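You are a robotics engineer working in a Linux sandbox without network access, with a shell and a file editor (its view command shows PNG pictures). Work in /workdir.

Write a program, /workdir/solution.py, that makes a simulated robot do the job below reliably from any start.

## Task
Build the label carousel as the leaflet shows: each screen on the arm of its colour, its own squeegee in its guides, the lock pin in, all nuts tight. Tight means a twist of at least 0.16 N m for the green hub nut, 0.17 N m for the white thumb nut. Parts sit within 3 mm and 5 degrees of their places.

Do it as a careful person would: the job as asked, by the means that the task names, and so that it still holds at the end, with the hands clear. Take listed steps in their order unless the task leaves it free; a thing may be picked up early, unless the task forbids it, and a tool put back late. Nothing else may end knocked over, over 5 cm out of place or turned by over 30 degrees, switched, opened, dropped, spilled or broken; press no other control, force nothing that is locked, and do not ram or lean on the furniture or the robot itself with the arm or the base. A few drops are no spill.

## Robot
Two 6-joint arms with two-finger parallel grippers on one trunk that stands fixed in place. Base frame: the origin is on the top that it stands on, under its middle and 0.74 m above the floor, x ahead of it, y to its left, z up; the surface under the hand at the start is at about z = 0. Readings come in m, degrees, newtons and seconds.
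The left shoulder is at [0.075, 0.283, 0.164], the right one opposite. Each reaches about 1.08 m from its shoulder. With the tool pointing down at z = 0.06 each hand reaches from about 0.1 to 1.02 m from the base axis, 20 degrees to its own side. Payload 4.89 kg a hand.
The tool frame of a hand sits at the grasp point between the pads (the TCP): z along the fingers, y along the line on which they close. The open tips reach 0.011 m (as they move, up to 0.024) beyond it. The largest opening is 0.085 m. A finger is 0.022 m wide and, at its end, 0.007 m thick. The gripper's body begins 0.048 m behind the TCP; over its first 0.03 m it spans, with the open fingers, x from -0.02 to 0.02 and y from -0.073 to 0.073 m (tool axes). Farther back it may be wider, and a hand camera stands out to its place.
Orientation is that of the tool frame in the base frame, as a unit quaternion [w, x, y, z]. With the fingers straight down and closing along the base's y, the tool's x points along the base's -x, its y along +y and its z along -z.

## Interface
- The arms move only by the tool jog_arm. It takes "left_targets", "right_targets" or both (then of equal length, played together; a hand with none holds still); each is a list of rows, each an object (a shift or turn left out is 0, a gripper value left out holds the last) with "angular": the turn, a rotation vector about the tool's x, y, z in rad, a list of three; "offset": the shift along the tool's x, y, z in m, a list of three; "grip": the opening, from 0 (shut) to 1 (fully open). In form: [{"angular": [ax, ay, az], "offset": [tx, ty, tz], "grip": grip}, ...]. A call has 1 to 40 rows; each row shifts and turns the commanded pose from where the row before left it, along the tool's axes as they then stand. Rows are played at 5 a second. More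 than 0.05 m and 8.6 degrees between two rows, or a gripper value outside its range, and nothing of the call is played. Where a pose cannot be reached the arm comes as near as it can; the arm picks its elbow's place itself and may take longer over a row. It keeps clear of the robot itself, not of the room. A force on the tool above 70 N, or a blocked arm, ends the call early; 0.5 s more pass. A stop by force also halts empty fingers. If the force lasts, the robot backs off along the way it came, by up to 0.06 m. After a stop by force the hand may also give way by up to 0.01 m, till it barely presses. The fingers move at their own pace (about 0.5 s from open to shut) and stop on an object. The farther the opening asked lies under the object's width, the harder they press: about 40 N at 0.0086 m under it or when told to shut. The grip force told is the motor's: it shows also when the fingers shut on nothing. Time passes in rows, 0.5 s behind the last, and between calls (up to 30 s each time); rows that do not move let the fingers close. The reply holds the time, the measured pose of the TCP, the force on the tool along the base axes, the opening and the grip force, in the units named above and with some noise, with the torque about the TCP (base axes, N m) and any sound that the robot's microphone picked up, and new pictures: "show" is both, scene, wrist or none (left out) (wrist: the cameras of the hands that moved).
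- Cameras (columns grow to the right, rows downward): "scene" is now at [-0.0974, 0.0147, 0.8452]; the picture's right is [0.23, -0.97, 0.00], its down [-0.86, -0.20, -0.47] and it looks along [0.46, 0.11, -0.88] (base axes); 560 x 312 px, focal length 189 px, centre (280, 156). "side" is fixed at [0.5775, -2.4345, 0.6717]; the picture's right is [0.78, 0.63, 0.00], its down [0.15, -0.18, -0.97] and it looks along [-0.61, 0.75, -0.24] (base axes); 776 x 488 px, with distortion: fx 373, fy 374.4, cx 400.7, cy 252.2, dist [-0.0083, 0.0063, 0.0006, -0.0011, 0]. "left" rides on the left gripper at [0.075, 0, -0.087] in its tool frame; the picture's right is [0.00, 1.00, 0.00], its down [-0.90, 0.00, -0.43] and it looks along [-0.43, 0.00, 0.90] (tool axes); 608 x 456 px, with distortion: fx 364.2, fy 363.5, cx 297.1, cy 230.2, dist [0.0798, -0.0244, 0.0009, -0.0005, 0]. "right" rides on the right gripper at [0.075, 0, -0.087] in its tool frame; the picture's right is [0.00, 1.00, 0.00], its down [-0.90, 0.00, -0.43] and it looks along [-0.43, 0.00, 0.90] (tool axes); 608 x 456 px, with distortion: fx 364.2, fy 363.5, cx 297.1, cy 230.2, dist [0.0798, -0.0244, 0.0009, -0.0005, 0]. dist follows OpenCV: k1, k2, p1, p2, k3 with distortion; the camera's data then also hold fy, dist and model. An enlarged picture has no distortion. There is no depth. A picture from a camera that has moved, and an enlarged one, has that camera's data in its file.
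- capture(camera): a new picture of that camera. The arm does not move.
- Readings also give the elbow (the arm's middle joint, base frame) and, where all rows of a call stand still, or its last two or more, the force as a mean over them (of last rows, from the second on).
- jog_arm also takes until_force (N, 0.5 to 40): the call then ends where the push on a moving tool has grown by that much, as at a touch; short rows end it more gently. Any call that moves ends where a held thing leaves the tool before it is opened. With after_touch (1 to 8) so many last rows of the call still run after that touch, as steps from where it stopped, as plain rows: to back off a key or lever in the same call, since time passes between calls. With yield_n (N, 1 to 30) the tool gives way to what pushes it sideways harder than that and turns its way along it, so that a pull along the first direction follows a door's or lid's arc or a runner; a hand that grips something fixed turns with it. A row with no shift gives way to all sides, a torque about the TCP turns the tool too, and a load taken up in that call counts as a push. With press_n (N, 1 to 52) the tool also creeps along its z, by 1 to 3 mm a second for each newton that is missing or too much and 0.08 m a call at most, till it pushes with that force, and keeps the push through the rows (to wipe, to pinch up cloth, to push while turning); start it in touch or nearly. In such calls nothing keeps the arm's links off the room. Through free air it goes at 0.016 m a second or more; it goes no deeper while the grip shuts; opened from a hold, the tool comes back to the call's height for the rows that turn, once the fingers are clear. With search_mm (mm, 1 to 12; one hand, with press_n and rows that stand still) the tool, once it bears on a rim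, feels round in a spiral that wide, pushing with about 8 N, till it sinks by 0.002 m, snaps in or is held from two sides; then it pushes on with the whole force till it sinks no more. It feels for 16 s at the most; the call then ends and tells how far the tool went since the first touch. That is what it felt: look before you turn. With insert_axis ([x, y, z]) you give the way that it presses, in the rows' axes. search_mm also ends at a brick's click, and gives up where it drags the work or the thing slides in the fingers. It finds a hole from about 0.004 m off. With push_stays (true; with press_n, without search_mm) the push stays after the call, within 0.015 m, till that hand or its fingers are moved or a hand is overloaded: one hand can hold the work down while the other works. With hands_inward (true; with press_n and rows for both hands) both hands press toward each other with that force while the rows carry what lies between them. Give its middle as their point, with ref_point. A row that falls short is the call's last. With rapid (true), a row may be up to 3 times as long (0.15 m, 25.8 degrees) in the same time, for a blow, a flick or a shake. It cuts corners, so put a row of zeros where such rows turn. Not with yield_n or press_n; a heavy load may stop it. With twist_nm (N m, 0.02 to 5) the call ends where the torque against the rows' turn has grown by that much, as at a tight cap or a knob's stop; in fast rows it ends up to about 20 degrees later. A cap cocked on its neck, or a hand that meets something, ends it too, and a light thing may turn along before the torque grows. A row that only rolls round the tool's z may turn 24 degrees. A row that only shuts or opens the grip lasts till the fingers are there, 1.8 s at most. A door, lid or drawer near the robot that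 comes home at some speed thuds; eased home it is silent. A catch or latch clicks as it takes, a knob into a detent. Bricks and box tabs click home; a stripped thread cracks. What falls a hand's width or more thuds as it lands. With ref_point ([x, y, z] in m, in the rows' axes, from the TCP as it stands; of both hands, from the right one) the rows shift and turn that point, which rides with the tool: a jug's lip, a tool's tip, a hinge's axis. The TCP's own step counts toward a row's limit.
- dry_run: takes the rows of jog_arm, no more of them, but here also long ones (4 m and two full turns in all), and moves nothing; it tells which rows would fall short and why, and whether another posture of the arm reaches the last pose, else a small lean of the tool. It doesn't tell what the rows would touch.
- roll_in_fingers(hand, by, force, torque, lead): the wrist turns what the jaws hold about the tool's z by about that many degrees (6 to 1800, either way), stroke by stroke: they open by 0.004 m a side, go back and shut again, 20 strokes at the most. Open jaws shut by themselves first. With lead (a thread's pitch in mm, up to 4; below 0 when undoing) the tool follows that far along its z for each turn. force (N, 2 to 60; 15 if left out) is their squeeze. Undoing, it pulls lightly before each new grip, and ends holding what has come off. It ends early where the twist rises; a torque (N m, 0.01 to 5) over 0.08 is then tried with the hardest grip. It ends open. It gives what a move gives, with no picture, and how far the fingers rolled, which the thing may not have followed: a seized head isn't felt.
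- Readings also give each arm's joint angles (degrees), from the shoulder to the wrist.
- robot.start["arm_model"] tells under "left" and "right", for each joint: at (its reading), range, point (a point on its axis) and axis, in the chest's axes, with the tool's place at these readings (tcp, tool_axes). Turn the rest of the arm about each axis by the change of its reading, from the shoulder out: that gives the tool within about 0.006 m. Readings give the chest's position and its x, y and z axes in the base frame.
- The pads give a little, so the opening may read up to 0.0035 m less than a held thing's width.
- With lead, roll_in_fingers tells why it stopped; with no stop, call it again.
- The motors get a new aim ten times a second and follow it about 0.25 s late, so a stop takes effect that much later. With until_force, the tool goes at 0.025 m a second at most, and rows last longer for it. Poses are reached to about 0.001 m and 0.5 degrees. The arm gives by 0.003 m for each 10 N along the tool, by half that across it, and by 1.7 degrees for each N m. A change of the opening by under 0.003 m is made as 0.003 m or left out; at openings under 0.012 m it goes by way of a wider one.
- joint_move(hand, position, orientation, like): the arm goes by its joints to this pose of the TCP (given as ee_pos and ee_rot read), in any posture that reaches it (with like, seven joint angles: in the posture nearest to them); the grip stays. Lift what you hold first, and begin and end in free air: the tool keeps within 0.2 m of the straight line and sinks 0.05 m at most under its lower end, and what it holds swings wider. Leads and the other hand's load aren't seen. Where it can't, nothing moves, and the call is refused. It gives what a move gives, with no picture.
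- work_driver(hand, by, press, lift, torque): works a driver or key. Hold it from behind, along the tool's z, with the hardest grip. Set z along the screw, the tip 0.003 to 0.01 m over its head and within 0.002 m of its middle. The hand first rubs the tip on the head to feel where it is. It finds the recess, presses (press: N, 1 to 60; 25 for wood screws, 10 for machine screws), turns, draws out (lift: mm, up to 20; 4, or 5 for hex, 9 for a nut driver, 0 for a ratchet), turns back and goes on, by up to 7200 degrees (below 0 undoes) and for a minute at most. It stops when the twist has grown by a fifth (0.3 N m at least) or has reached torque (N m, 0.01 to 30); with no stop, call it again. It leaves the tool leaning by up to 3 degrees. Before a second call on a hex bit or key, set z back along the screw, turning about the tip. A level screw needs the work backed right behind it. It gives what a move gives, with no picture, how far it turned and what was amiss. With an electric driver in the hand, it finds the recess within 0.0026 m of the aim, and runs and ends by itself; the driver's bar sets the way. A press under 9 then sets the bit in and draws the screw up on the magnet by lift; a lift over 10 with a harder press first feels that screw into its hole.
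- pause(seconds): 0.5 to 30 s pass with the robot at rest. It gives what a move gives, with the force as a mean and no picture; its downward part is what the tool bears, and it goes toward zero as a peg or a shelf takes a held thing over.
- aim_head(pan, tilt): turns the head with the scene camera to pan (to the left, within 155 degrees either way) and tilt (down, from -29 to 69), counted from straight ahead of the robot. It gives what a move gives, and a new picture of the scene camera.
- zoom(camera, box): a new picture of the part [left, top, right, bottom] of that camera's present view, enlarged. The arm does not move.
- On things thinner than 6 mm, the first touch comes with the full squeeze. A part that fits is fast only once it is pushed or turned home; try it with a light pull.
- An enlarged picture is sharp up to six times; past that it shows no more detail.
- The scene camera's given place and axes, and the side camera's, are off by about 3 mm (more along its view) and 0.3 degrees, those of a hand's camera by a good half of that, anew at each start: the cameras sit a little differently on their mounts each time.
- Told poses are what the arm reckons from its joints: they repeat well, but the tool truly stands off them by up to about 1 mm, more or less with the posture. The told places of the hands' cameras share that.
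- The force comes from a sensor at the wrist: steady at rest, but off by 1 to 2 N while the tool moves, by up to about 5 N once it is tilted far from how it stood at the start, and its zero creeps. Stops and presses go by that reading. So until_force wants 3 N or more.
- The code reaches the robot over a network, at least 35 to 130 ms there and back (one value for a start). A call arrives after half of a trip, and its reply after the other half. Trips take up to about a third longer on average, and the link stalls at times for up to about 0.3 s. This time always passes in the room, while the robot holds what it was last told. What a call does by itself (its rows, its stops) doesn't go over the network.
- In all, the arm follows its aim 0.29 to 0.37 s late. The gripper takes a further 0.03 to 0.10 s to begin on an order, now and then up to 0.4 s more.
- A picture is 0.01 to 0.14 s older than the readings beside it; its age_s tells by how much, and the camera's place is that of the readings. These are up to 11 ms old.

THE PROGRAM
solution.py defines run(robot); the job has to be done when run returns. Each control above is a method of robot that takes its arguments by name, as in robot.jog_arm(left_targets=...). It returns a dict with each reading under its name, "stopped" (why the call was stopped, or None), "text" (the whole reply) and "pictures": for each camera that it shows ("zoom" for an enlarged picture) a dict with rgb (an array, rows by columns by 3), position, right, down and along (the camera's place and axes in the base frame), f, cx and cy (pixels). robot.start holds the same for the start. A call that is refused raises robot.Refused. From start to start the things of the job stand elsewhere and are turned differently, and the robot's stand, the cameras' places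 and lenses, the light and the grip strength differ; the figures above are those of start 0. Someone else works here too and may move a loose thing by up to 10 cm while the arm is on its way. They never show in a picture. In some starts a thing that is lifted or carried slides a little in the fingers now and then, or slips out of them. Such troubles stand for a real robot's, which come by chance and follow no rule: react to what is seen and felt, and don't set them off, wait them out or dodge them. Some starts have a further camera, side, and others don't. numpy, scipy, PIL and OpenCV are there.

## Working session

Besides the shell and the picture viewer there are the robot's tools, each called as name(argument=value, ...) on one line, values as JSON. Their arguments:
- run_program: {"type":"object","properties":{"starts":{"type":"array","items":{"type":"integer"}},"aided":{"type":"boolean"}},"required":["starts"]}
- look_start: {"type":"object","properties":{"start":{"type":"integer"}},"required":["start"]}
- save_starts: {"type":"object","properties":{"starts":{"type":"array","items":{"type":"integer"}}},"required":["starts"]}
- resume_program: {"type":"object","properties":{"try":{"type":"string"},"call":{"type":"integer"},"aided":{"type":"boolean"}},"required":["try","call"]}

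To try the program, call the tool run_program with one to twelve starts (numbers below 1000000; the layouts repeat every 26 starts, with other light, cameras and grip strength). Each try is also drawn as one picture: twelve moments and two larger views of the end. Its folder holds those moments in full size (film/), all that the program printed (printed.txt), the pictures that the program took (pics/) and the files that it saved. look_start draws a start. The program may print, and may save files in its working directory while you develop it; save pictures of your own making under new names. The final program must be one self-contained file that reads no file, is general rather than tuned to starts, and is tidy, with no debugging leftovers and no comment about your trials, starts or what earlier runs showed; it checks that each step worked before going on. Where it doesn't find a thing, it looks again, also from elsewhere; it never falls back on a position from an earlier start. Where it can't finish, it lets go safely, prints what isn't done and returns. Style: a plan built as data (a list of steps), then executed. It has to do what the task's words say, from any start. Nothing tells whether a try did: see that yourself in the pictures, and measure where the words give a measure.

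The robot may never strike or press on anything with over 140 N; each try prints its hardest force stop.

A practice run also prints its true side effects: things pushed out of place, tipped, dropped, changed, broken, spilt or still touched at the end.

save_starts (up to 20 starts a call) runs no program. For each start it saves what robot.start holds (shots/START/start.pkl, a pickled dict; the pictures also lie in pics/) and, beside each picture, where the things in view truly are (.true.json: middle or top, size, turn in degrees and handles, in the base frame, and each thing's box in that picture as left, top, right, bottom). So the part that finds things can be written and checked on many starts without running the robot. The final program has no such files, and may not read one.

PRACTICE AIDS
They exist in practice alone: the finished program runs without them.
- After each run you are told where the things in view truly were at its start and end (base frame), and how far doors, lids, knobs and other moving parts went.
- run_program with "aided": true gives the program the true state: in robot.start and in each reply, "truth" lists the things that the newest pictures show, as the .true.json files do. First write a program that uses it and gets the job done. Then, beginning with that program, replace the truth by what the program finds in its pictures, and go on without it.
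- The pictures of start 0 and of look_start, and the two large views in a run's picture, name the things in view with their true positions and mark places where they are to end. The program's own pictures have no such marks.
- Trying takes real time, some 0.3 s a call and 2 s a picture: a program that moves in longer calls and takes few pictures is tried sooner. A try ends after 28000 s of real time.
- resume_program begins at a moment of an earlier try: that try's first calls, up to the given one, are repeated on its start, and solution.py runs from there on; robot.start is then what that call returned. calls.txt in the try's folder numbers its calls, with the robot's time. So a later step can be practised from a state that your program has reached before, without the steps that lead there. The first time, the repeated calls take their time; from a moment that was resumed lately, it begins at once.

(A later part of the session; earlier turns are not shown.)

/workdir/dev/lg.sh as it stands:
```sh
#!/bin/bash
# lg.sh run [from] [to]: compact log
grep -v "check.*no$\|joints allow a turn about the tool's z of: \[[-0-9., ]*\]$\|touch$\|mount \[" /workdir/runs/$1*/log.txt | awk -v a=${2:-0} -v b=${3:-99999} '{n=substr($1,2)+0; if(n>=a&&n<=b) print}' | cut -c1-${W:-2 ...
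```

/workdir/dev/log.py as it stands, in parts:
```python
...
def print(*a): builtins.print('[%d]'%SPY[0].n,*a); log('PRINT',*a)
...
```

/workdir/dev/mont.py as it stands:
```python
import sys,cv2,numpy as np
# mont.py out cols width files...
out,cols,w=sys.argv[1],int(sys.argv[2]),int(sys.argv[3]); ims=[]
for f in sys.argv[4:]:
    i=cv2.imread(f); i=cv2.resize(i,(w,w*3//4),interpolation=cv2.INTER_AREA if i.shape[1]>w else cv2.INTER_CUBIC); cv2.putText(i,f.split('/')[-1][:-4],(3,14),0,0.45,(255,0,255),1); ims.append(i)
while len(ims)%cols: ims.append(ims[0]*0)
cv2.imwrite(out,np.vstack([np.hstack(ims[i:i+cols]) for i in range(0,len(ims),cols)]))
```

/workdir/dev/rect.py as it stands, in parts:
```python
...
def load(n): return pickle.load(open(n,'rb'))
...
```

```bash
cd /workdir; grep -n "STATE 12" runs/024_start43/log.txt; awk '/STATE 12/{f=1} f{print; if(++n>28) exit}' runs/024_start43/log.txt | cut -c1-260; tail -3 runs/024_start43/log.txt | cut -c1-200
```

```text
243:[440 t888 c96] STATE 12
[440 t888 c96] STATE 12
[440 t888 c98] WAY thumb nut left cost 0.73 pick (335.2 128.7 28.3 yaw 150.0 lean 0.0) place (288.5 409.8 106.3 yaw 178.5 lean 0.0)
[441 t888 c98]      > dry_run {} every row is in reach
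[445 t900 c98]      > dry_run {} every row is in reach
[447 t906 c98]   check thumb nut (334.7 128.4 -0.0 yaw -30.0 lean 0.0) score 0.97 n 131 col 0.67 OK
[449 t908 c98]      > dry_run {} every row is in reach
[455 t917 c98]      > dry_run {} every row is in reach
[459 t922 c98]   held score 0.97 n 121 change in tool [ 0.19 -0.37  0.02 -0.01  0.29 -0.05] opening 23.4
[459 t922 c99]   host yellow screen score 0.90 n 413 (350.6 408.1 63.9 yaw 178.8 lean 2.1) change [-1.9   0.2   0.38  0.03  0.46  0.25] 2 views
[462 t925 c99]      > dry_run {} every row is in reach
[463 t927 c99]      > jog_arm {'until_force': 5} touch
[463 t927 c99]   lower off [-0.1  -0.47  5.77] F [-0.9 -0.2  0.8] M [ 0.06 -0.15  0.03] open 23.4
[464 t928 c99] spin 19.600000000000005 None [-0.02 -0.08  0.  ] [-0.2 -0.4  0.9]
[469 t935 c99] spin 0.0 None [ 0.   -0.04  0.  ] [ 0.2 -0.1  0. ]
[471 t938 c99]      > jog_arm {} left hand out of reach, approached as far as the arm can: row 6 (row 6: joint 6 at its end (1 is at the shoulder); short by 0.001 m and 14.0 degrees)
[474 t942 c99] spin 0.0 None [ 0.01 -0.08  0.  ] [-0.1 -0.1  0.5]
[476 t945 c99]      > jog_arm {} left hand out of reach, approached as far as the arm can: row 1 (row 1: joint 6 at its end (1 is at the shoulder); short by 0.001 m and 23.0 degrees)
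[479 t949 c99] spin 0.0 None [ 0.04 -0.09  0.  ] [-0.4 -0.3  0.7]
[481 t951 c99]      > jog_arm {} left hand out of reach, approached as far as the arm can: row 1 (row 1: joint 6 at its end (1 is at the shoulder); short by 0.001 m and 22.0 degrees)
[484 t954 c99] spin 0.0 None [ 0.   -0.11 -0.01] [-0.6 -0.1  0.6]
[486 t956 c99]      > jog_arm {} left hand out of reach, approached as far as the arm can: row 1 (row 1: joint 6 at its end (1 is at the shoulder); short by 0.001 m and 22.0 degrees)
[489 t960 c99] spin 0.0 None [ 0.04 -0.12  0.  ] [-0.6 -0.4  0.3]
[491 t962 c99]      > jog_arm {} left hand out of reach, approached as far as the arm can: row 1 (row 1: joint 6 at its end (1 is at the shoulder); short by 0.001 m and 22.0 degrees)
[494 t966 c99] spin 0.0 None [-0.02 -0.08 -0.01] [-0.1  0.1  0.2]
[496 t968 c99]      > jog_arm {} left hand out of reach, approached as far as the arm can: row 1 (row 1: joint 6 at its end (1 is at the shoulder); short by 0.002 m and 23.0 degrees)
[499 t972 c99] spin 0.0 None [ 0.02 -0.13 -0.01] [-0.4 -0.3  0.5]
[501 t974 c99]      > jog_arm {} left hand out of reach, approached as far as the arm can: row 1 (row 1: joint 6 at its end (1 is at the shoulder); short by 0.002 m and 23.0 degrees)
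[504 t979 c99] spin 0.0 None [ 0.01 -0.06 -0.01] [-0.2 -0.2  0.1]
[506 t982 c99]      > jog_arm {} left hand out of reach, approached as far as the arm can: row 1 (row 1: joint 6 at its end (1 is at the shoulder); short by 0.001 m and 23.0 degrees)
[10456 t13344 c136]      > jog_arm {} left hand out of reach, approached as far as the arm can: row 1 (row 1: joint 6 at its end (1 is at the shoulder); short by 0.001 m and 23.0 degrees)
[10459 t13347 c136] spin 0.0 None [-0.05 -0.29 -0.03] [-1.5  0.3  1.9]
[10461 t13349 c136]      > jog_arm {} left hand out of reach, approached as far as the arm can: row 1 (row 1: joint 6 at its end (1 is at the shoulder); short by 0.001 m and 23.0 degrees)
```

```bash
cd /workdir; W=170 dev/lg.sh 024_start39 40 330 | grep -v "dry_run {} every\|lower off\|held score\|host " | head -90; grep "check base\|check collar" runs/024_start39/log.txt | head -30 | cut -c1-150
```

```text
[45 t80 c22]   check red screen (212.7 318.2 -0.0 yaw 97.6 lean 0.0) score 0.89 n 321 col 0.34 OK
[46 t80 c22]   check lock pin (452.5 206.3 7.0 yaw 38.7 lean 90.0) score 0.85 n 101 col 0.43 OK
[47 t80 c22]   check yellow screen (474.5 170.3 -0.0 yaw -90.1 lean 0.0) score 0.87 n 421 col 0.44 OK
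[48 t80 c23]   check collar (304.0 -91.8 -0.0 yaw 0.0 lean 0.0) score 0.77 n 30 col 0.20 OK
[49 t80 c23]   check black screen (221.8 161.1 -0.1 yaw -90.5 lean 0.0) score 0.88 n 447 col 0.45 OK
[50 t80 c28]   check base (124.4 255.4 -0.3 yaw 0.1 lean 0.1) score 0.73 n 352 col 0.23 OK
[51 t80 c28]   check platen (334.2 131.9 0.1 yaw 112.5 lean 0.0) score 0.96 n 268 col 0.22 OK
[52 t80 c35]   check rotor (347.7 434.1 -0.0 yaw -178.8 lean 0.0) score 0.77 n 348 col 0.43 OK
[53 t80 c35]   check hub nut (164.3 -68.2 0.0 yaw 0.0 lean 0.0) score 0.93 n 159 col 0.51 OK
[58 t80 c40]   check thumb nut (303.3 -19.9 -0.0 yaw -0.0 lean 0.0) score 0.92 n 125 col 0.44 OK
[59 t80 c42] STATE 1
[71 t134 c58]   check thumb nut (196.0 -157.8 0.0 yaw 11.1 lean 0.0) score 0.79 n 45 col 1.31 OK
[72 t134 c58]   check bearing ring (565.6 -63.7 -0.1 yaw -0.0 lean 0.0) score 0.91 n 152 col 0.45 OK
[73 t134 c58]   check thumb nut (483.2 -176.9 -0.0 yaw 0.0 lean 0.0) score 0.93 n 122 col 0.43 OK
[77 t144 c61]   check blue screen (475.1 246.7 -0.0 yaw 89.8 lean 0.0) score 0.85 n 494 col 0.41 OK
[78 t144 c61]   check thumb nut (108.3 141.0 -0.0 yaw -0.0 lean 0.0) score 0.95 n 128 col 1.10 OK
[78 t144 c89] WAY black screen right cost 0.49 pick (221.2 98.1 26.7 yaw -90.5 lean 0.0) place (121.2 -108.9 26.8 yaw 180.0 lean 0.0)
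[84 t188 c90]   check black screen (222.1 161.9 -0.1 yaw -90.4 lean 0.0) score 0.94 n 367 col 0.62 OK
[100 t210 c90]   check black screen (184.4 -108.9 -0.2 yaw 179.9 lean 0.0) score 0.96 n 366 col 0.70 OK
[100 t210 c92] WAY thumb nut right cost 0.09 pick (108.3 141.0 28.3 yaw -135.0 lean 0.0) place (359.7 51.2 28.3 yaw -150.0 lean 0.0)
[104 t216 c92]   check thumb nut (107.5 141.3 -0.0 yaw 45.0 lean 0.0) score 0.95 n 129 col 0.60 OK
[121 t239 c92]   check thumb nut (359.6 51.4 -0.0 yaw 30.0 lean 0.0) score 0.96 n 129 col 0.77 OK
[125 t244 c96]   check base (124.2 256.5 -0.4 yaw 0.3 lean 0.1) score 0.77 n 166 col 0.59 OK
[136 t263 c99] PRINT set up base: the base is not where it was
[141 t273 c109]   check base (166.0 200.5 -0.3 yaw 10.3 lean 0.0) score 0.68 n 332 col 0.54 OK
[141 t273 c128] WAY platen right cost 0.05 pick (334.2 131.9 21.8 yaw -67.5 lean 0.0) place (399.7 131.2 21.6 yaw -120.0 lean 0.0)
[145 t305 c128]   check platen (334.4 133.0 -0.1 yaw 112.6 lean 0.0) score 0.98 n 277 col 0.56 OK
[162 t327 c129]   check platen (399.2 131.1 -0.1 yaw 60.1 lean 0.0) score 0.99 n 274 col 0.53 OK
[166 t332 c133]   check base (165.8 200.7 -0.4 yaw 10.4 lean 0.1) score 0.76 n 166 col 0.64 OK
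[176 t349 c136] PRINT set up base: the base is not where it was
[181 t358 c146]   check base (173.7 190.4 -0.2 yaw 16.7 lean 0.1) score 0.73 n 333 col 0.62 OK
[185 t390 c168]   check base (173.5 190.9 -0.4 yaw 16.7 lean 0.1) score 0.79 n 206 col 0.64 OK
[196 t407 c172] PRINT set up base: the base is not where it was
[201 t416 c181]   check base (179.0 184.3 -0.3 yaw 20.6 lean 0.1) score 0.70 n 321 col 0.59 OK
[205 t448 c203]   check base (179.0 184.7 -0.4 yaw 20.6 lean 0.1) score 0.76 n 128 col 0.57 OK
[216 t464 c207] PRINT set up base: the base is not where it was
[221 t476 c216]   check base (179.9 183.0 -0.4 yaw 21.8 lean 0.0) score 0.75 n 275 col 0.54 OK
[225 t506 c239]   check base (179.2 182.5 -0.8 yaw 21.8 lean 0.1) score 0.70 n 256 col 0.55 OK
[237 t528 c243] PRINT set up base: the base is not where it was
[242 t540 c252]   check base (158.5 183.8 -0.3 yaw -8.6 lean 0.0) score 0.69 n 266 col 0.61 OK
[242 t540 c254] STATE 2
[242 t540 c254] WAY bearing ring right cost 0.00 pick (565.6 -63.7 24.6 yaw -150.0 lean 0.0) place (158.5 183.8 70.7 yaw -113.6 lean 0.0)
[246 t556 c255]   check bearing ring (566.3 -61.5 -0.2 yaw 30.0 lean 0.0) score 0.97 n 161 col 0.42 OK
[263 t586 c261]   placed bearing ring score 0.95 n 131 (159.6 184.6 45.0 yaw 66.6 lean 0.6) target (159.1 184.1 46.0 yaw -8.5 lean 0.0)
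[263 t586 c261] STATE 3
[263 t586 c262] WAY platen right cost 0.04 pick (399.2 131.1 21.6 yaw -119.9 lean 0.0) place (285.7 165.2 67.6 yaw 171.5 lean 0.0)
[268 t593 c262]   check platen (399.2 131.1 -0.1 yaw 60.1 lean 0.0) score 0.99 n 275 col 0.55 OK
[287 t620 c267]   placed platen score 0.99 n 279 (285.8 164.8 45.7 yaw -8.3 lean 0.0) target (285.4 165.2 46.0 yaw -8.6 lean 0.0)
[287 t620 c267] STATE 4
[287 t620 c268] WAY rotor right cost 0.33 pick (348.6 432.0 35.1 yaw 113.7 lean 12.0) place (158.3 186.6 89.2 yaw -76.1 lean 12.0)
[291 t626 c268]   check rotor (347.3 436.2 0.1 yaw -178.6 lean 0.0) score 0.87 n 530 col 0.69 OK
[310 t656 c270]   placed rotor score 0.84 n 485 (158.5 184.1 53.6 yaw -8.9 lean 0.1) target (159.0 184.0 54.0 yaw -8.6 lean 0.0)
[310 t656 c270] STATE 5
[310 t656 c270] WAY collar right cost 0.00 pick (304.0 -91.8 25.2 yaw -150.0 lean 0.0) place (158.4 184.1 99.2 yaw -113.9 lean 0.0)
[315 t663 c272] PRINT slide on collar (rotor): the collar is not where it was
[48 t80 c23]   check collar (304.0 -91.8 -0.0 yaw 0.0 lean 0.0) score 0.77 n 30 col 0.20 OK
[50 t80 c28]   check base (124.4 255.4 -0.3 yaw 0.1 lean 0.1) score 0.73 n 352 col 0.23 OK
[125 t244 c96]   check base (124.2 256.5 -0.4 yaw 0.3 lean 0.1) score 0.77 n 166 col 0.59 OK
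[136 t263 c99]   check base (184.6 184.6 -1.7 yaw 28.3 lean 0.5) score 0.26 n 59 col 0.58 no
[141 t273 c109]   check base (166.0 200.5 -0.3 yaw 10.3 lean 0.0) score 0.68 n 332 col 0.54 OK
[166 t332 c133]   check base (165.8 200.7 -0.4 yaw 10.4 lean 0.1) score 0.76 n 166 col 0.64 OK
[176 t349 c136]   check base (181.0 172.7 -0.4 yaw 27.6 lean 0.5) score 0.36 n 73 col 0.55 no
[181 t358 c146]   check base (173.7 190.4 -0.2 yaw 16.7 lean 0.1) score 0.73 n 333 col 0.62 OK
[185 t390 c168]   check base (173.5 190.9 -0.4 yaw 16.7 lean 0.1) score 0.79 n 206 col 0.64 OK
[196 t407 c172]   check base (185.4 174.4 -1.3 yaw 27.4 lean 0.8) score 0.30 n 79 col 0.61 no
[201 t416 c181]   check base (179.0 184.3 -0.3 yaw 20.6 lean 0.1) score 0.70 n 321 col 0.59 OK
[205 t448 c203]   check base (179.0 184.7 -0.4 yaw 20.6 lean 0.1) score 0.76 n 128 col 0.57 OK
[216 t464 c207]   check base (181.0 180.7 0.1 yaw 22.6 lean 0.5) score 0.52 n 96 col 0.62 no
[221 t476 c216]   check base (179.9 183.0 -0.4 yaw 21.8 lean 0.0) score 0.75 n 275 col 0.54 OK
[225 t506 c239]   check base (179.2 182.5 -0.8 yaw 21.8 lean 0.1) score 0.70 n 256 col 0.55 OK
[237 t528 c243]   check base (157.0 184.9 -4.4 yaw -12.5 lean 0.1) score 0.30 n 108 col 0.48 no
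[242 t540 c252]   check base (158.5 183.8 -0.3 yaw -8.6 lean 0.0) score 0.69 n 266 col 0.61 OK
[315 t663 c272]   check collar (303.2 -78.9 -0.0 yaw 30.4 lean 0.0) score 0.42 n 61 col 1.31 no
[320 t673 c274]   check collar (440.2 -137.7 -0.0 yaw 0.1 lean 0.0) score 0.33 n 13 col 0.44 no
[321 t673 c275]   check collar (440.2 -217.0 -0.0 yaw -0.4 lean 0.0) score 0.34 n 13 col 0.40 no
[322 t673 c275]   check collar (440.2 -177.8 -0.0 yaw -0.4 lean 0.0) score 0.29 n 11 col 0.44 no
[323 t673 c276]   check collar (190.8 -259.5 -0.0 yaw 0.2 lean 0.0) score 0.48 n 12 col inf no
[324 t673 c276]   check collar (289.6 -255.1 -0.0 yaw -0.3 lean 0.0) score 0.45 n 14 col 0.40 no
[325 t673 c276]   check collar (440.7 -255.8 -0.0 yaw 0.1 lean 0.0) score 0.39 n 16 col 0.47 no
[326 t673 c278]   check collar (301.0 -87.6 -0.0 yaw -10.7 lean 0.0) score 0.44 n 64 col 0.53 no
[330 t685 c280]   check collar (618.3 431.2 0.0 yaw 0.0 lean 0.0) score 0.56 n 20 col 1.35 no
[331 t685 c281]   check collar (627.4 383.9 0.0 yaw -0.0 lean 0.0) score 0.53 n 59 col 0.81 no
[332 t685 c282]   check collar (100.4 388.2 -0.0 yaw 0.0 lean 0.0) score 0.00 n 0 col inf no
[333 t685 c283]   check collar (164.5 280.8 -0.0 yaw -0.0 lean 0.0) score 0.46 n 20 col 1.67 no
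[334 t685 c283]   check collar (70.2 210.0 -0.0 yaw -0.0 lean 0.0) score 0.96 n 7 col inf no
```

View /workdir/runs/024_start39/film.png

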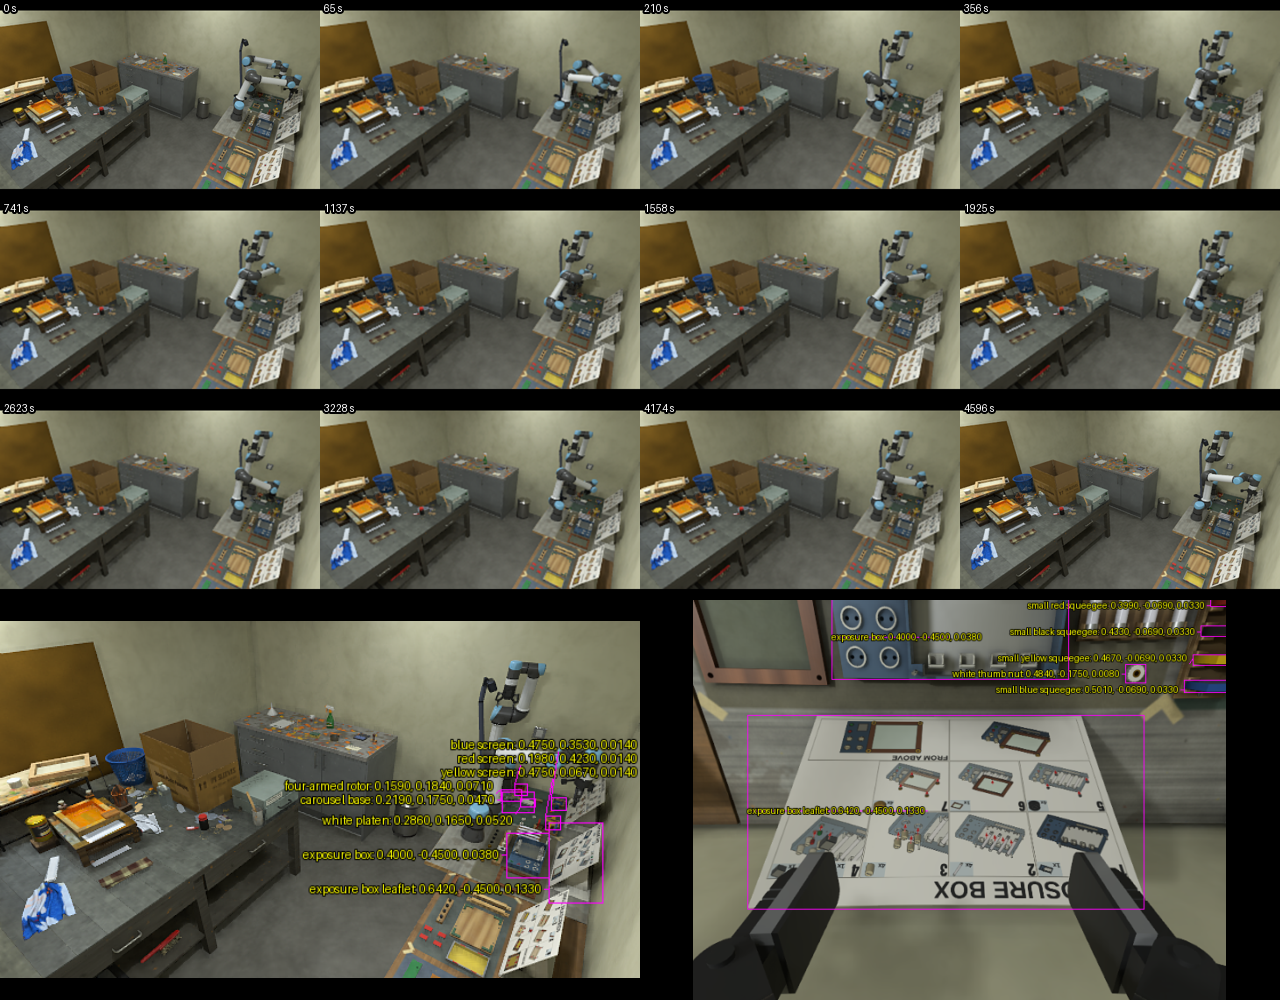

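```bash
cd /workdir; awk '{n=substr($1,2)+0; if((n>=126&&n<=136)||(n>=167&&n<=176)||(n>=226&&n<=237)) print}' runs/024_start39/log.txt | cut -c1-250; sed -n 128,137p runs/024_start39/calls.txt | cut -c1-200; grep "check collar.*OK" runs/024_start39/log.txt | cut -c1-120; cd runs/024_start39; python ../../dev/mont.py /tmp/m.png 4 380 o048_* o071_* o315_* o326_* $(grep "check collar.*OK" log.txt | sed -n 2,9p | sed 's/^\[\([0-9]*\).*/\1/' | while read n; do printf "o%03d_collar.jpg " $n; done)
```

```text
[127 t248 c96]      > dry_run {} every row is in reach
[132 t255 c96]      > dry_run {} every row is in reach
[136 t263 c99]   check base (184.6 184.6 -1.7 yaw 28.3 lean 0.5) score 0.26 n 59 col 0.58 no
[136 t263 c99] PRINT set up base: the base is not where it was
[168 t338 c133]      > dry_run {} every row is in reach
[172 t342 c133]      > dry_run {} every row is in reach
[176 t349 c136]   check base (181.0 172.7 -0.4 yaw 27.6 lean 0.5) score 0.36 n 73 col 0.55 no
[176 t349 c136] PRINT set up base: the base is not where it was
[227 t513 c239]      > dry_run {} every row is in reach
[232 t519 c239]      > dry_run {} every row is in reach
[237 t528 c243]   check base (157.0 184.9 -4.4 yaw -12.5 lean 0.1) score 0.30 n 108 col 0.48 no
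[237 t528 c243] PRINT set up base: the base is not where it was
128 251.0 s jog_arm
129 252.3 s jog_arm
130 253.5 s jog_arm
131 254.6 s jog_arm
132 254.7 s dry_run
133 258.9 s jog_arm
134 260.8 s jog_arm
135 262.6 s jog_arm
136 262.7 s zoom
137 267.2 s dry_run
[48 t80 c23]   check collar (304.0 -91.8 -0.0 yaw 0.0 lean 0.0) score 0.77 n 30 col 0.20 OK
[480 t922 c384]   check collar (512.1 -92.4 0.0 yaw 0.2 lean 0.0) score 0.70 n 27 col 1.54 OK
[681 t1212 c520]   check collar (309.3 -92.6 -0.0 yaw -21.3 lean 0.0) score 0.81 n 26 col 0.46 OK
[863 t1496 c655]   check collar (304.4 -84.6 -0.0 yaw 0.0 lean 0.0) score 0.77 n 26 col 0.55 OK
[1044 t1761 c780]   check collar (297.9 -84.3 0.0 yaw -0.0 lean 0.0) score 0.74 n 36 col 0.54 OK
[1309 t2156 c967]   check collar (303.0 -91.2 -0.0 yaw 0.0 lean 0.0) score 0.78 n 37 col 0.59 OK
[1466 t2381 c1072]   check collar (363.2 320.2 0.0 yaw 0.0 lean 0.0) score 0.73 n 30 col 1.19 OK
[1751 t2818 c1268]   check collar (303.0 -91.1 -0.0 yaw 0.0 lean 0.0) score 0.76 n 41 col 0.52 OK
[2019 t3236 c1472]   check collar (367.1 319.9 0.0 yaw -0.0 lean 0.0) score 0.72 n 27 col 0.97 OK
[2325 t3685 c1685]   check collar (302.9 -91.0 -0.0 yaw 0.0 lean 0.0) score 0.76 n 41 col 0.55 OK
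[2577 t4074 c1852]   check collar (303.2 -90.9 -0.0 yaw 21.3 lean 0.0) score 0.80 n 35 col 0.52 OK
[2931 t4589 c2073]   check collar (510.4 -93.2 -0.0 yaw 10.7 lean 0.0) score 0.77 n 27 col 1.58 OK
```

View /tmp/m.png

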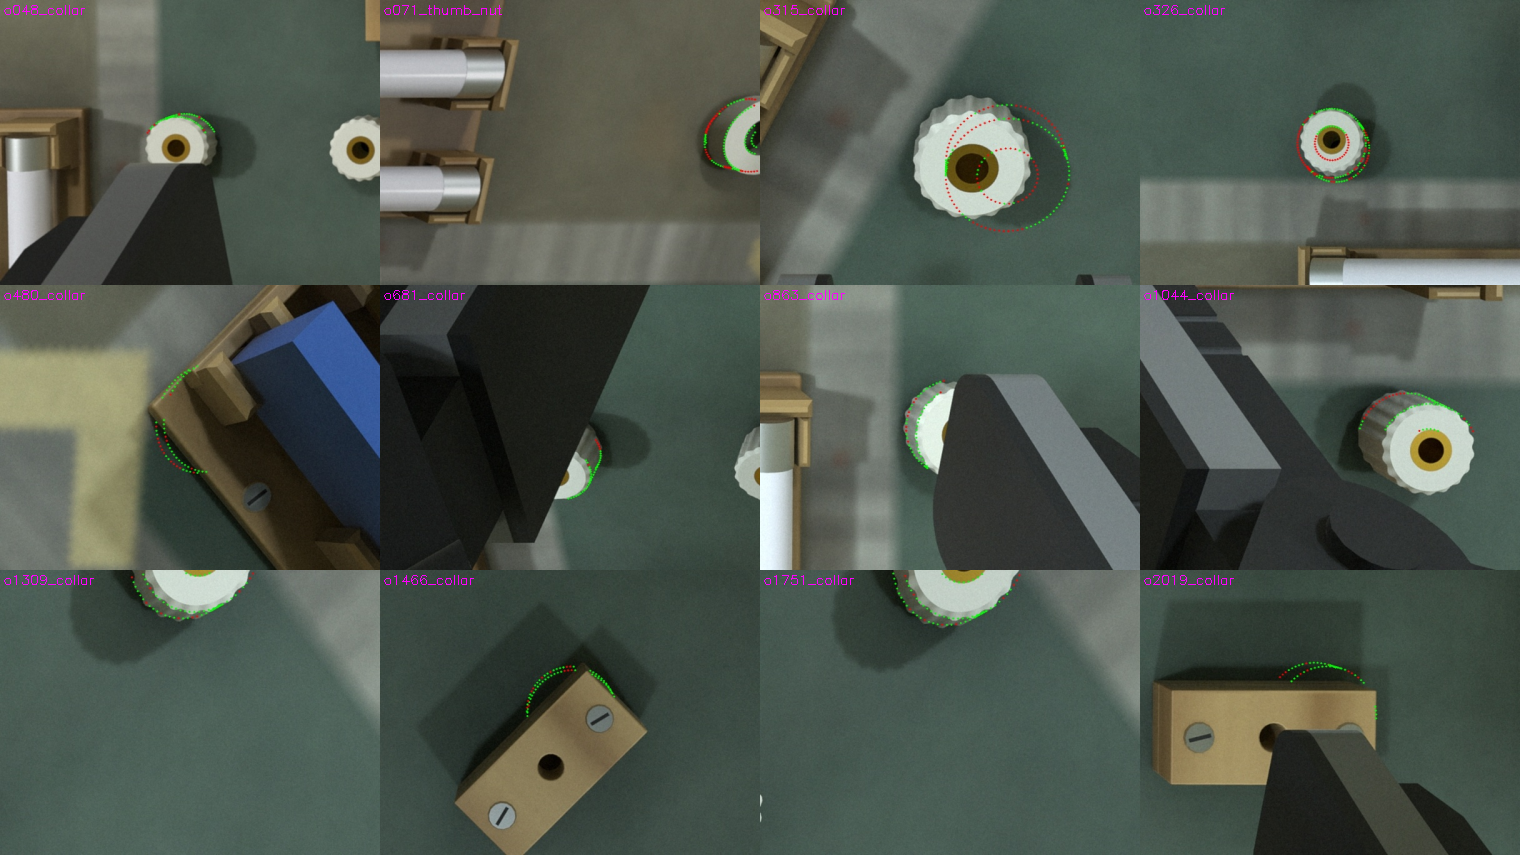

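```bash
cd /workdir; for s in 32 74 115 55 43 39; do echo "== $s"; awk '{n=substr($1,2)+0; if(n<470||FILENAME!~/43/) print}' runs/024_start$s/log.txt | grep "> \|FIND\|REDO\|DROP\|END" | grep -v "every row is in reach\|} touch$\|torque asked\|heard: snap" | sed 's/^\[\([0-9]*\)[^]]*\] *> /\1 /' | cut -c1-190 | head -14; done; python - <<'E'
import pickle
for s in (32,74,115,55):
    st=pickle.load(open('/workdir/runs/024_start%d/state_end.pkl'%s,'rb')); print(s,len(st['parts']),sum(p[3] is not None for p in st['parts']))
E
```

```text
== 32
175 jog_arm {'press_n': 8, 'search_mm': 3} the right tool went since the first touch: [-0.0012, -0.0019, -0.0361] | stopped in row 3 (right hand): it sank and bears again, or is held from tw
205 jog_arm {'press_n': 8, 'search_mm': 3} the right tool went since the first touch: [-0.0002, -0.0016, -0.0004] | stopped in row 3 (right hand): it sank and bears again, or is held from tw
426 jog_arm {} stopped in row 5 (right hand): the held thing left the tool; the commanded pose is now the measured one
756 jog_arm {'press_n': 8, 'search_mm': 3} the right tool went since the first touch: [-0.0015, 0.0008, -0.0031]
[804 t1578 c162] END
[807 t1584 c162] FIND error [ 0.15  0.28 -0.    0.    0.    0.08]
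[809 t1592 c162] END2
== 74
467 jog_arm {'twist_nm': 0.12} left hand out of reach, approached as far as the arm can: row 1 (row 1: joint 6 at its end (1 is at the shoulder); short by 0.001 m and 9.0 degrees)
469 jog_arm {} left hand out of reach, approached as far as the arm can: row 1 (row 1: joint 6 at its end (1 is at the shoulder); short by 0.001 m and 10.0 degrees)
472 jog_arm {'twist_nm': 0.12} left hand out of reach, approached as far as the arm can: row 1 (row 1: joint 6 at its end (1 is at the shoulder); short by 0.002 m and 23.0 degrees)
474 jog_arm {} left hand out of reach, approached as far as the arm can: row 1 (row 1: joint 6 at its end (1 is at the shoulder); short by 0.001 m and 10.0 degrees)
477 jog_arm {'twist_nm': 0.12} left hand out of reach, approached as far as the arm can: row 1 (row 1: joint 6 at its end (1 is at the shoulder); short by 0.001 m and 23.0 degrees)
479 jog_arm {} left hand out of reach, approached as far as the arm can: row 1 (row 1: joint 6 at its end (1 is at the shoulder); short by 0.001 m and 10.0 degrees)
482 jog_arm {'twist_nm': 0.12} left hand out of reach, approached as far as the arm can: row 1 (row 1: joint 6 at its end (1 is at the shoulder); short by 0.001 m and 22.0 degrees)
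484 jog_arm {} left hand out of reach, approached as far as the arm can: row 1 (row 1: joint 6 at its end (1 is at the shoulder); short by 0.001 m and 22.0 degrees)
486 roll_in_fingers {'hand': 'left', 'by': 720, 'lead': 1.0, 'torque': 0.25} fingers rolled: 720.0 | strokes: 6
487 roll_in_fingers {'hand': 'left', 'by': 720, 'lead': 1.0, 'torque': 0.25} fingers rolled: 720.0 | strokes: 6
513 jog_arm {} left hand out of reach, approached as far as the arm can: row 1 (row 1: joint 6 at its end (1 is at the shoulder); short by 0.001 m and 10.0 degrees)
516 jog_arm {'twist_nm': 0.12} left hand out of reach, approached as far as the arm can: row 1 (row 1: joint 6 at its end (1 is at the shoulder); short by 0.001 m and 22.0 degrees)
518 jog_arm {} left hand out of reach, approached as far as the arm can: row 1 (row 1: joint 6 at its end (1 is at the shoulder); short by 0.001 m and 10.0 degrees)
521 jog_arm {'twist_nm': 0.12} left hand out of reach, approached as far as the arm can: row 1 (row 1: joint 6 at its end (1 is at the shoulder); short by 0.001 m and 23.0 degrees)
== 115
253 jog_arm {'twist_nm': 0.12} left hand out of reach, approached as far as the arm can: row 1 (row 1: joint 6 at its end (1 is at the shoulder); short by 0.001 m and 11.0 degrees)
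255 jog_arm {} left hand out of reach, approached as far as the arm can: row 1 (row 1: joint 6 at its end (1 is at the shoulder); short by 0.001 m and 10.0 degrees)
258 jog_arm {'twist_nm': 0.12} left hand out of reach, approached as far as the arm can: row 1 (row 1: joint 6 at its end (1 is at the shoulder); short by 0.001 m and 23.0 degrees)
260 jog_arm {} left hand out of reach, approached as far as the arm can: row 1 (row 1: joint 6 at its end (1 is at the shoulder); short by 0.0 m and 10.0 degrees)
263 jog_arm {'twist_nm': 0.12} left hand out of reach, approached as far as the arm can: row 1 (row 1: joint 6 at its end (1 is at the shoulder); short by 0.001 m and 23.0 degrees)
265 jog_arm {} left hand out of reach, approached as far as the arm can: row 1 (row 1: joint 6 at its end (1 is at the shoulder); short by 0.001 m and 10.0 degrees)
268 jog_arm {'twist_nm': 0.12} left hand out of reach, approached as far as the arm can: row 1 (row 1: joint 6 at its end (1 is at the shoulder); short by 0.002 m and 23.0 degrees)
270 jog_arm {} left hand out of reach, approached as far as the arm can: row 1 (row 1: joint 6 at its end (1 is at the shoulder); short by 0.001 m and 10.0 degrees)
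273 jog_arm {'twist_nm': 0.12} left hand out of reach, approached as far as the arm can: row 1 (row 1: joint 6 at its end (1 is at the shoulder); short by 0.002 m and 23.0 degrees)
275 jog_arm {} left hand out of reach, approached as far as the arm can: row 1 (row 1: joint 6 at its end (1 is at the shoulder); short by 0.0 m and 10.0 degrees)
278 jog_arm {'twist_nm': 0.12} left hand out of reach, approached as far as the arm can: row 1 (row 1: joint 6 at its end (1 is at the shoulder); short by 0.002 m and 23.0 degrees)
280 jog_arm {} left hand out of reach, approached as far as the arm can: row 1 (row 1: joint 6 at its end (1 is at the shoulder); short by 0.0 m and 22.0 degrees)
282 roll_in_fingers {'hand': 'left', 'by': 720, 'lead': 1.25, 'torque': 0.24} fingers rolled: 720.0 | strokes: 6
283 roll_in_fingers {'hand': 'left', 'by': 720, 'lead': 1.25, 'torque': 0.24} fingers rolled: 720.0 | strokes: 6
== 55
457 jog_arm {'twist_nm': 0.12} left hand out of reach, approached as far as the arm can: row 2 (row 2: joint 6 at its end (1 is at the shoulder); short by 0.002 m and 11.0 degrees)
459 jog_arm {} left hand out of reach, approached as far as the arm can: row 1 (row 1: joint 6 at its end (1 is at the shoulder); short by 0.001 m and 10.0 degrees)
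462 jog_arm {'twist_nm': 0.12} left hand out of reach, approached as far as the arm can: row 1 (row 1: joint 6 at its end (1 is at the shoulder); short by 0.002 m and 23.0 degrees)
464 jog_arm {} left hand out of reach, approached as far as the arm can: row 1 (row 1: joint 6 at its end (1 is at the shoulder); short by 0.001 m and 10.0 degrees)
467 jog_arm {'twist_nm': 0.12} left hand out of reach, approached as far as the arm can: row 1 (row 1: joint 6 at its end (1 is at the shoulder); short by 0.001 m and 23.0 degrees)
469 jog_arm {} left hand out of reach, approached as far as the arm can: row 1 (row 1: joint 6 at its end (1 is at the shoulder); short by 0.001 m and 10.0 degrees)
472 jog_arm {'twist_nm': 0.12} left hand out of reach, approached as far as the arm can: row 1 (row 1: joint 6 at its end (1 is at the shoulder); short by 0.002 m and 23.0 degrees)
474 jog_arm {} left hand out of reach, approached as far as the arm can: row 1 (row 1: joint 6 at its end (1 is at the shoulder); short by 0.001 m and 10.0 degrees)
477 jog_arm {'twist_nm': 0.12} left hand out of reach, approached as far as the arm can: row 1 (row 1: joint 6 at its end (1 is at the shoulder); short by 0.001 m and 22.0 degrees)
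479 jog_arm {} left hand out of reach, approached as far as the arm can: row 1 (row 1: joint 6 at its end (1 is at the shoulder); short by 0.001 m and 22.0 degrees)
481 roll_in_fingers {'hand': 'left', 'by': 720, 'lead': 1.0, 'torque': 0.25} fingers rolled: 720.0 | strokes: 6
482 roll_in_fingers {'hand': 'left', 'by': 720, 'lead': 1.0, 'torque': 0.25} fingers rolled: 720.0 | strokes: 7
511 jog_arm {'twist_nm': 0.12} left hand out of reach, approached as far as the arm can: row 1 (row 1: joint 6 at its end (1 is at the shoulder); short by 0.001 m and 10.0 degrees)
513 jog_arm {} left hand out of reach, approached as far as the arm can: row 1 (row 1: joint 6 at its end (1 is at the shoulder); short by 0.001 m and 10.0 degrees)
== 43
283 jog_arm {'twist_nm': 0.12} left hand out of reach, approached as far as the arm can: row 2 (row 2: joint 6 at its end (1 is at the shoulder); short by 0.001 m and 19.0 degrees)
285 jog_arm {} left hand out of reach, approached as far as the arm can: row 1 (row 1: joint 6 at its end (1 is at the shoulder); short by 0.001 m and 10.0 degrees)
288 jog_arm {'twist_nm': 0.12} left hand out of reach, approached as far as the arm can: row 1 (row 1: joint 6 at its end (1 is at the shoulder); short by 0.002 m and 23.0 degrees)
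290 jog_arm {} left hand out of reach, approached as far as the arm can: row 1 (row 1: joint 6 at its end (1 is at the shoulder); short by 0.0 m and 10.0 degrees)
293 jog_arm {'twist_nm': 0.12} left hand out of reach, approached as far as the arm can: row 1 (row 1: joint 6 at its end (1 is at the shoulder); short by 0.001 m and 23.0 degrees)
295 jog_arm {} left hand out of reach, approached as far as the arm can: row 1 (row 1: joint 6 at its end (1 is at the shoulder); short by 0.001 m and 10.0 degrees)
298 jog_arm {'twist_nm': 0.12} left hand out of reach, approached as far as the arm can: row 1 (row 1: joint 6 at its end (1 is at the shoulder); short by 0.001 m and 23.0 degrees)
300 jog_arm {} left hand out of reach, approached as far as the arm can: row 1 (row 1: joint 6 at its end (1 is at the shoulder); short by 0.0 m and 10.0 degrees)
303 jog_arm {'twist_nm': 0.12} left hand out of reach, approached as far as the arm can: row 1 (row 1: joint 6 at its end (1 is at the shoulder); short by 0.001 m and 23.0 degrees)
305 jog_arm {} left hand out of reach, approached as far as the arm can: row 1 (row 1: joint 6 at its end (1 is at the shoulder); short by 0.001 m and 10.0 degrees)
308 jog_arm {'twist_nm': 0.12} left hand out of reach, approached as far as the arm can: row 1 (row 1: joint 6 at its end (1 is at the shoulder); short by 0.001 m and 22.0 degrees)
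310 jog_arm {} left hand out of reach, approached as far as the arm can: row 1 (row 1: joint 6 at its end (1 is at the shoulder); short by 0.001 m and 22.0 degrees)
312 roll_in_fingers {'hand': 'left', 'by': 720, 'lead': 1.25, 'torque': 0.24} fingers rolled: 720.0 | strokes: 6
313 roll_in_fingers {'hand': 'left', 'by': 720, 'lead': 1.25, 'torque': 0.24} fingers rolled: 720.0 | strokes: 6
== 39
[2931 t4589 c2074] END
[2933 t4596 c2074] END2
32 19 19
74 19 19
115 19 19
55 19 19
```

```bash
cd /workdir; for s in 32 74 115 55; do echo "== $s"; awk '/STATE 16/{f=1} f' runs/024_start$s/log.txt | grep "held\|lower\|placed" | sed 's/^\[\([0-9]*\)[^]]*\] */\1 /' | cut -c1-150; done; W=150 dev/lg.sh 024_start55 180 200 | grep -v "every row"; grep "check lock pin" runs/024_start55/log.txt | cut -c1-130
```

```text
== 32
728 held score 0.91 n 101 change in tool [ 0.15  0.31 -0.18 -0.2   0.88 -0.29] opening 62.9
731 lower off [-0.21  0.72  1.1 ] F [ 1.  -0.1  0.1] M [0.02 0.19 0.01] open 62.9
734 placed yellow squeegee score 0.97 n 132 (308.9 187.4 64.2 yaw -14.4 lean 0.7) target (309.2 186.8 64.0 yaw -14.2 lean 0.0)
748 held score 0.90 n 78 change in tool [ 0.16  0.25 -0.66  0.15  0.18  0.25] opening 10.1
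752 lower off [-1.07  0.41  9.33] F [ 0.8 -0.2  1.8] M [0.05 0.18 0.02] open 10.1
755 lower off [0.23 0.01 5.13] F [ 0.1 -2.1 -0.6] M [-0.04  0.06  0.09] open 10.1
758 lower off [-2.67  1.21 -3.37] F [-1.6 -4.6 -1.2] M [-0.14  0.25 -0.12] open 10.1
761 placed red squeegee score 0.89 n 147 (198.9 382.0 65.4 yaw 75.5 lean 0.8) target (200.5 381.4 64.0 yaw 73.3 lean 0.0)
775 held score 0.87 n 76 change in tool [ 0.39  0.2  -0.28 -0.02  0.25 -0.35] opening 10.1
778 lower off [0.53 0.07 0.18] F [ 0.2 -0.5  0. ] M [ 0.04  0.05 -0.01] open 10.1
781 placed blue squeegee score 0.93 n 140 (-0.2 264.3 65.6 yaw -13.2 lean 1.0) target (-0.4 265.7 64.0 yaw 166.8 lean 0.0)
797 held score 0.88 n 97 change in tool [-0.09  0.13  0.39 -0.06  1.19 -0.26] opening 62.9
801 lower off [-0.31  0.13  0.97] F [ 0.6 -0.1 -1.2] M [0.02 0.06 0.  ] open 62.9
804 placed black squeegee score 0.81 n 109 (113.2 70.4 63.8 yaw 74.6 lean 3.6) target (113.6 73.0 64.0 yaw -105.2 lean 0.0)
== 74
690 held score 0.90 n 99 change in tool [ 0.01  0.25 -0.01 -0.14  1.41 -0.2 ] opening 62.9
694 lower off [ 0.26 -0.5   1.11] F [-0.1  0.2  0.3] M [-0.07 -0.03  0.02] open 62.9
697 placed yellow squeegee score 0.98 n 135 (208.4 274.5 63.9 yaw -5.1 lean 0.9) target (208.3 274.6 64.0 yaw 174.8 lean 0.0)
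713 held score 0.95 n 107 change in tool [-0.12  0.36 -0.06 -0.23  1.36 -0.21] opening 63.1
716 lower off [-0.19  0.02  1.01] F [ 0.5 -0.5  0.5] M [0.05 0.06 0.02] open 63.1
719 placed red squeegee score 0.76 n 103 (355.4 101.9 64.1 yaw 85.1 lean 1.4) target (355.6 102.3 64.0 yaw -94.9 lean 0.0)
733 held score 0.87 n 98 change in tool [-0.05 -0.13  0.1   0.07  1.14  0.19] opening 62.9
737 lower off [-1.13  1.09 12.59] F [-2.9 -0.1 -0.7] M [-0.07  0.05  0.01] open 62.9
740 lower off [-1.23  0.59  0.59] F [-1.  -0.1  0.6] M [-0.02  0.08  0.02] open 62.9
743 placed blue squeegee score 0.95 n 130 (526.7 256.6 63.7 yaw -1.7 lean 1.5) target (529.3 256.4 64.0 yaw -1.8 lean 0.0)
757 held score 0.87 n 97 change in tool [ 0.53  0.32  0.1  -0.17  1.45  0.  ] opening 62.9
760 lower off [ 0.26 -0.64  1.28] F [-0.7 -1.7  1.1] M [-0.05 -0.07  0.  ] open 62.9
763 placed black squeegee score 0.99 n 134 (380.8 420.2 63.7 yaw 84.9 lean 0.9) target (380.9 420.9 64.0 yaw 84.9 lean 0.0)
== 115
667 held score 0.90 n 101 change in tool [ 1.78  0.11 -1.01 -0.02  0.9  -0.25] opening 62.7
671 lower off [ 0.64  0.16 12.48] F [ 1.5  1.6 -0.2] M [-0.15 -0.03  0.08] open 62.7
674 lower off [ 0.54 -0.24  1.28] F [2.4 1.8 1.5] M [-0.16 -0.09  0.13] open 62.7
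677 placed yellow squeegee score 0.93 n 125 (215.5 365.4 63.7 yaw 177.9 lean 0.8) target (214.6 366.1 64.0 yaw 178.1 lean 0.0)
693 held score 0.94 n 107 change in tool [ 0.47 -0.45  0.28  0.3   1.04  0.11] opening 62.7
697 lower off [ 0.34 -0.23 11.8 ] F [0. 0. 2.] M [-0.18  0.04 -0.01] open 62.7
700 lower off [0.04 0.47 0.8 ] F [0.6 1.3 0.3] M [-0.17  0.13  0.  ] open 62.7
703 placed red squeegee score 0.96 n 133 (366.0 201.9 63.5 yaw 86.5 lean 1.2) target (365.8 201.4 64.0 yaw -93.6 lean 0.0)
719 held score 0.85 n 94 change in tool [ 0.53 -0.03  0.2  -0.    1.17  0.08] opening 62.7
723 lower off [-0.3  -0.3   0.27] F [-0.6 -0.2 -0.9] M [ 0.06 -0.01 -0.01] open 62.7
726 placed blue squeegee score 0.96 n 131 (532.5 351.7 63.8 yaw -3.7 lean 1.4) target (533.1 351.8 64.0 yaw -4.2 lean 0.0)
740 held score 0.89 n 104 change in tool [ 1.42  0.23 -0.85 -0.02  1.26 -0.28] opening 62.7
744 lower off [ 1.01 -1.11 14.73] F [-1.4 -2.7 -1.1] M [-0.07 -0.2  -0.07] open 62.7
747 lower off [ 0.51 -1.41  0.83] F [-1.1 -1.4 -0.9] M [ 0.07 -0.17 -0.06] open 62.7
750 placed black squeegee score 0.95 n 130 (379.9 521.2 63.9 yaw 87.7 lean 1.0) target (379.8 521.3 64.0 yaw 87.9 lean 0.0)
== 55
662 held score 0.87 n 96 change in tool [ 0.73 -0.21  0.38  0.13  1.12  0.16] opening 62.8
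666 lower off [-0.32  0.6  12.14] F [ 0.2 -1.6 -0.2] M [ 0.24  0.08 -0.02] open 62.8
669 lower off [-0.22  0.4   0.74] F [-0.3 -2.4  0. ] M [ 0.33  0.   -0.02] open 62.8
672 placed yellow squeegee score 0.98 n 133 (239.8 265.7 64.2 yaw -3.3 lean 0.7) target (240.1 265.4 64.0 yaw 176.7 lean 0.0)
688 held score 0.96 n 107 change in tool [-0.12 -0.18  0.16  0.09  1.14  0.34] opening 62.8
692 lower off [ 0.14 -0.61  1.86] F [ 0.6 -1.3  0.7] M [ 0.29  0.12 -0.03] open 62.8
695 placed red squeegee score 0.76 n 104 (398.3 99.3 64.3 yaw 89.2 lean 0.3) target (398.3 99.0 64.0 yaw -90.9 lean 0.0)
708 held score 0.82 n 92 change in tool [ 0.1  -0.3   0.35  0.2   1.25  0.09] opening 63.1
712 lower off [-0.22  0.8   1.52] F [-0.2 -1.8  0.3] M [ 0.25  0.1  -0.02] open 63.1
715 placed blue squeegee score 0.97 n 132 (559.1 255.8 64.0 yaw -2.0 lean 1.2) target (559.8 255.0 64.0 yaw -1.7 lean 0.0)
729 held score 0.86 n 95 change in tool [-0.07 -0.12  0.04  0.04  1.5   0.21] opening 62.8
733 lower off [-0.39 -0.47  1.77] F [ 1.  -2.2 -0.5] M [ 0.28  0.19 -0.02] open 62.8
736 placed black squeegee score 0.91 n 122 (400.1 417.0 64.3 yaw 89.8 lean 2.3) target (400.8 418.8 64.0 yaw 89.5 lean 0.0)
[181 t301 c100]   held score 0.94 n 105 change in tool [ 0.47  0.64 -0.02 -0.08 -0.02 -0.12] opening 26.0
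[181 t301 c100]   host rotor score 0.92 n 371 (399.9 260.5 54.0 yaw -179.7 lean 0.1) change [ 0.02 -0.21 -0.02  0.04 -0.23  0.  ] 1 views
[184 t305 c100]   lower off [-0.06  0.06 -0.23] F [-0.2  0.   0.7] M [ 0.01 -0.06  0.02] open 26.0
[187 t308 c100]   placed collar score 0.97 n 132 (400.0 260.4 73.7 yaw 0.5 lean 0.3) target (399.9 260.5 74.0 yaw -179.7 lean 0.0)
[187 t308 c100] STATE 6
[187 t308 c102] PRINT lock lock pin (rotor): the lock pin cannot be reached
[200 t329 c113]   check lock pin (148.9 237.9 7.0 yaw -71.4 lean 90.0) score 0.81 n 109 col 0.24 OK
[200 t329 c116] WAY lock pin right cost 1.64 pick (144.9 249.3 25.7 yaw -70.7 lean 0.0) place (261.2 -51.3 25.7 yaw -150.0 lean 0.0)
[56 t84 c33]   check lock pin (147.1 242.6 7.0 yaw 177.0 lean 90.0) score 0.43 n 47 col inf no
[61 t84 c37]   check lock pin (346.1 -107.4 7.0 yaw -87.8 lean 90.0) score 1.00 n 6 col inf no
[62 t84 c37]   check lock pin (495.9 -106.4 7.0 yaw 98.4 lean 90.0) score 0.07 n 1 col inf no
[65 t84 c38]   check lock pin (481.2 -124.5 7.0 yaw 85.9 lean 90.0) score 0.00 n 0 col inf no
[68 t84 c40]   check lock pin (647.3 161.9 7.0 yaw 97.0 lean 90.0) score 0.80 n 29 col 1.56 OK
[192 t317 c106]   check lock pin (504.4 -49.6 7.0 yaw -0.1 lean 90.0) score 0.96 n 8 col inf no
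[193 t317 c108]   check lock pin (532.8 68.1 7.0 yaw -100.8 lean 90.0) score 0.65 n 36 col 1.67 no
[194 t317 c110]   check lock pin (474.3 67.4 7.0 yaw -94.4 lean 90.0) score 0.51 n 32 col 1.67 no
[195 t317 c111]   check lock pin (459.3 -54.6 7.0 yaw 120.5 lean 90.0) score 0.46 n 21 col inf no
[196 t317 c111]   check lock pin (486.5 -50.0 7.0 yaw 1.5 lean 90.0) score 0.93 n 11 col inf no
[200 t329 c113]   check lock pin (148.9 237.9 7.0 yaw -71.4 lean 90.0) score 0.81 n 109 col 0.24 OK
[206 t347 c117]   check lock pin (142.7 236.9 7.0 yaw -83.4 lean 90.0) score 0.90 n 124 col 0.32 OK
[222 t371 c117]   check lock pin (250.6 -57.5 7.0 yaw 29.9 lean 90.0) score 0.91 n 127 col 0.53 OK
[226 t376 c118]   check lock pin (250.7 -57.9 7.0 yaw -154.9 lean 90.0) score 0.83 n 105 col 0.35 OK
```

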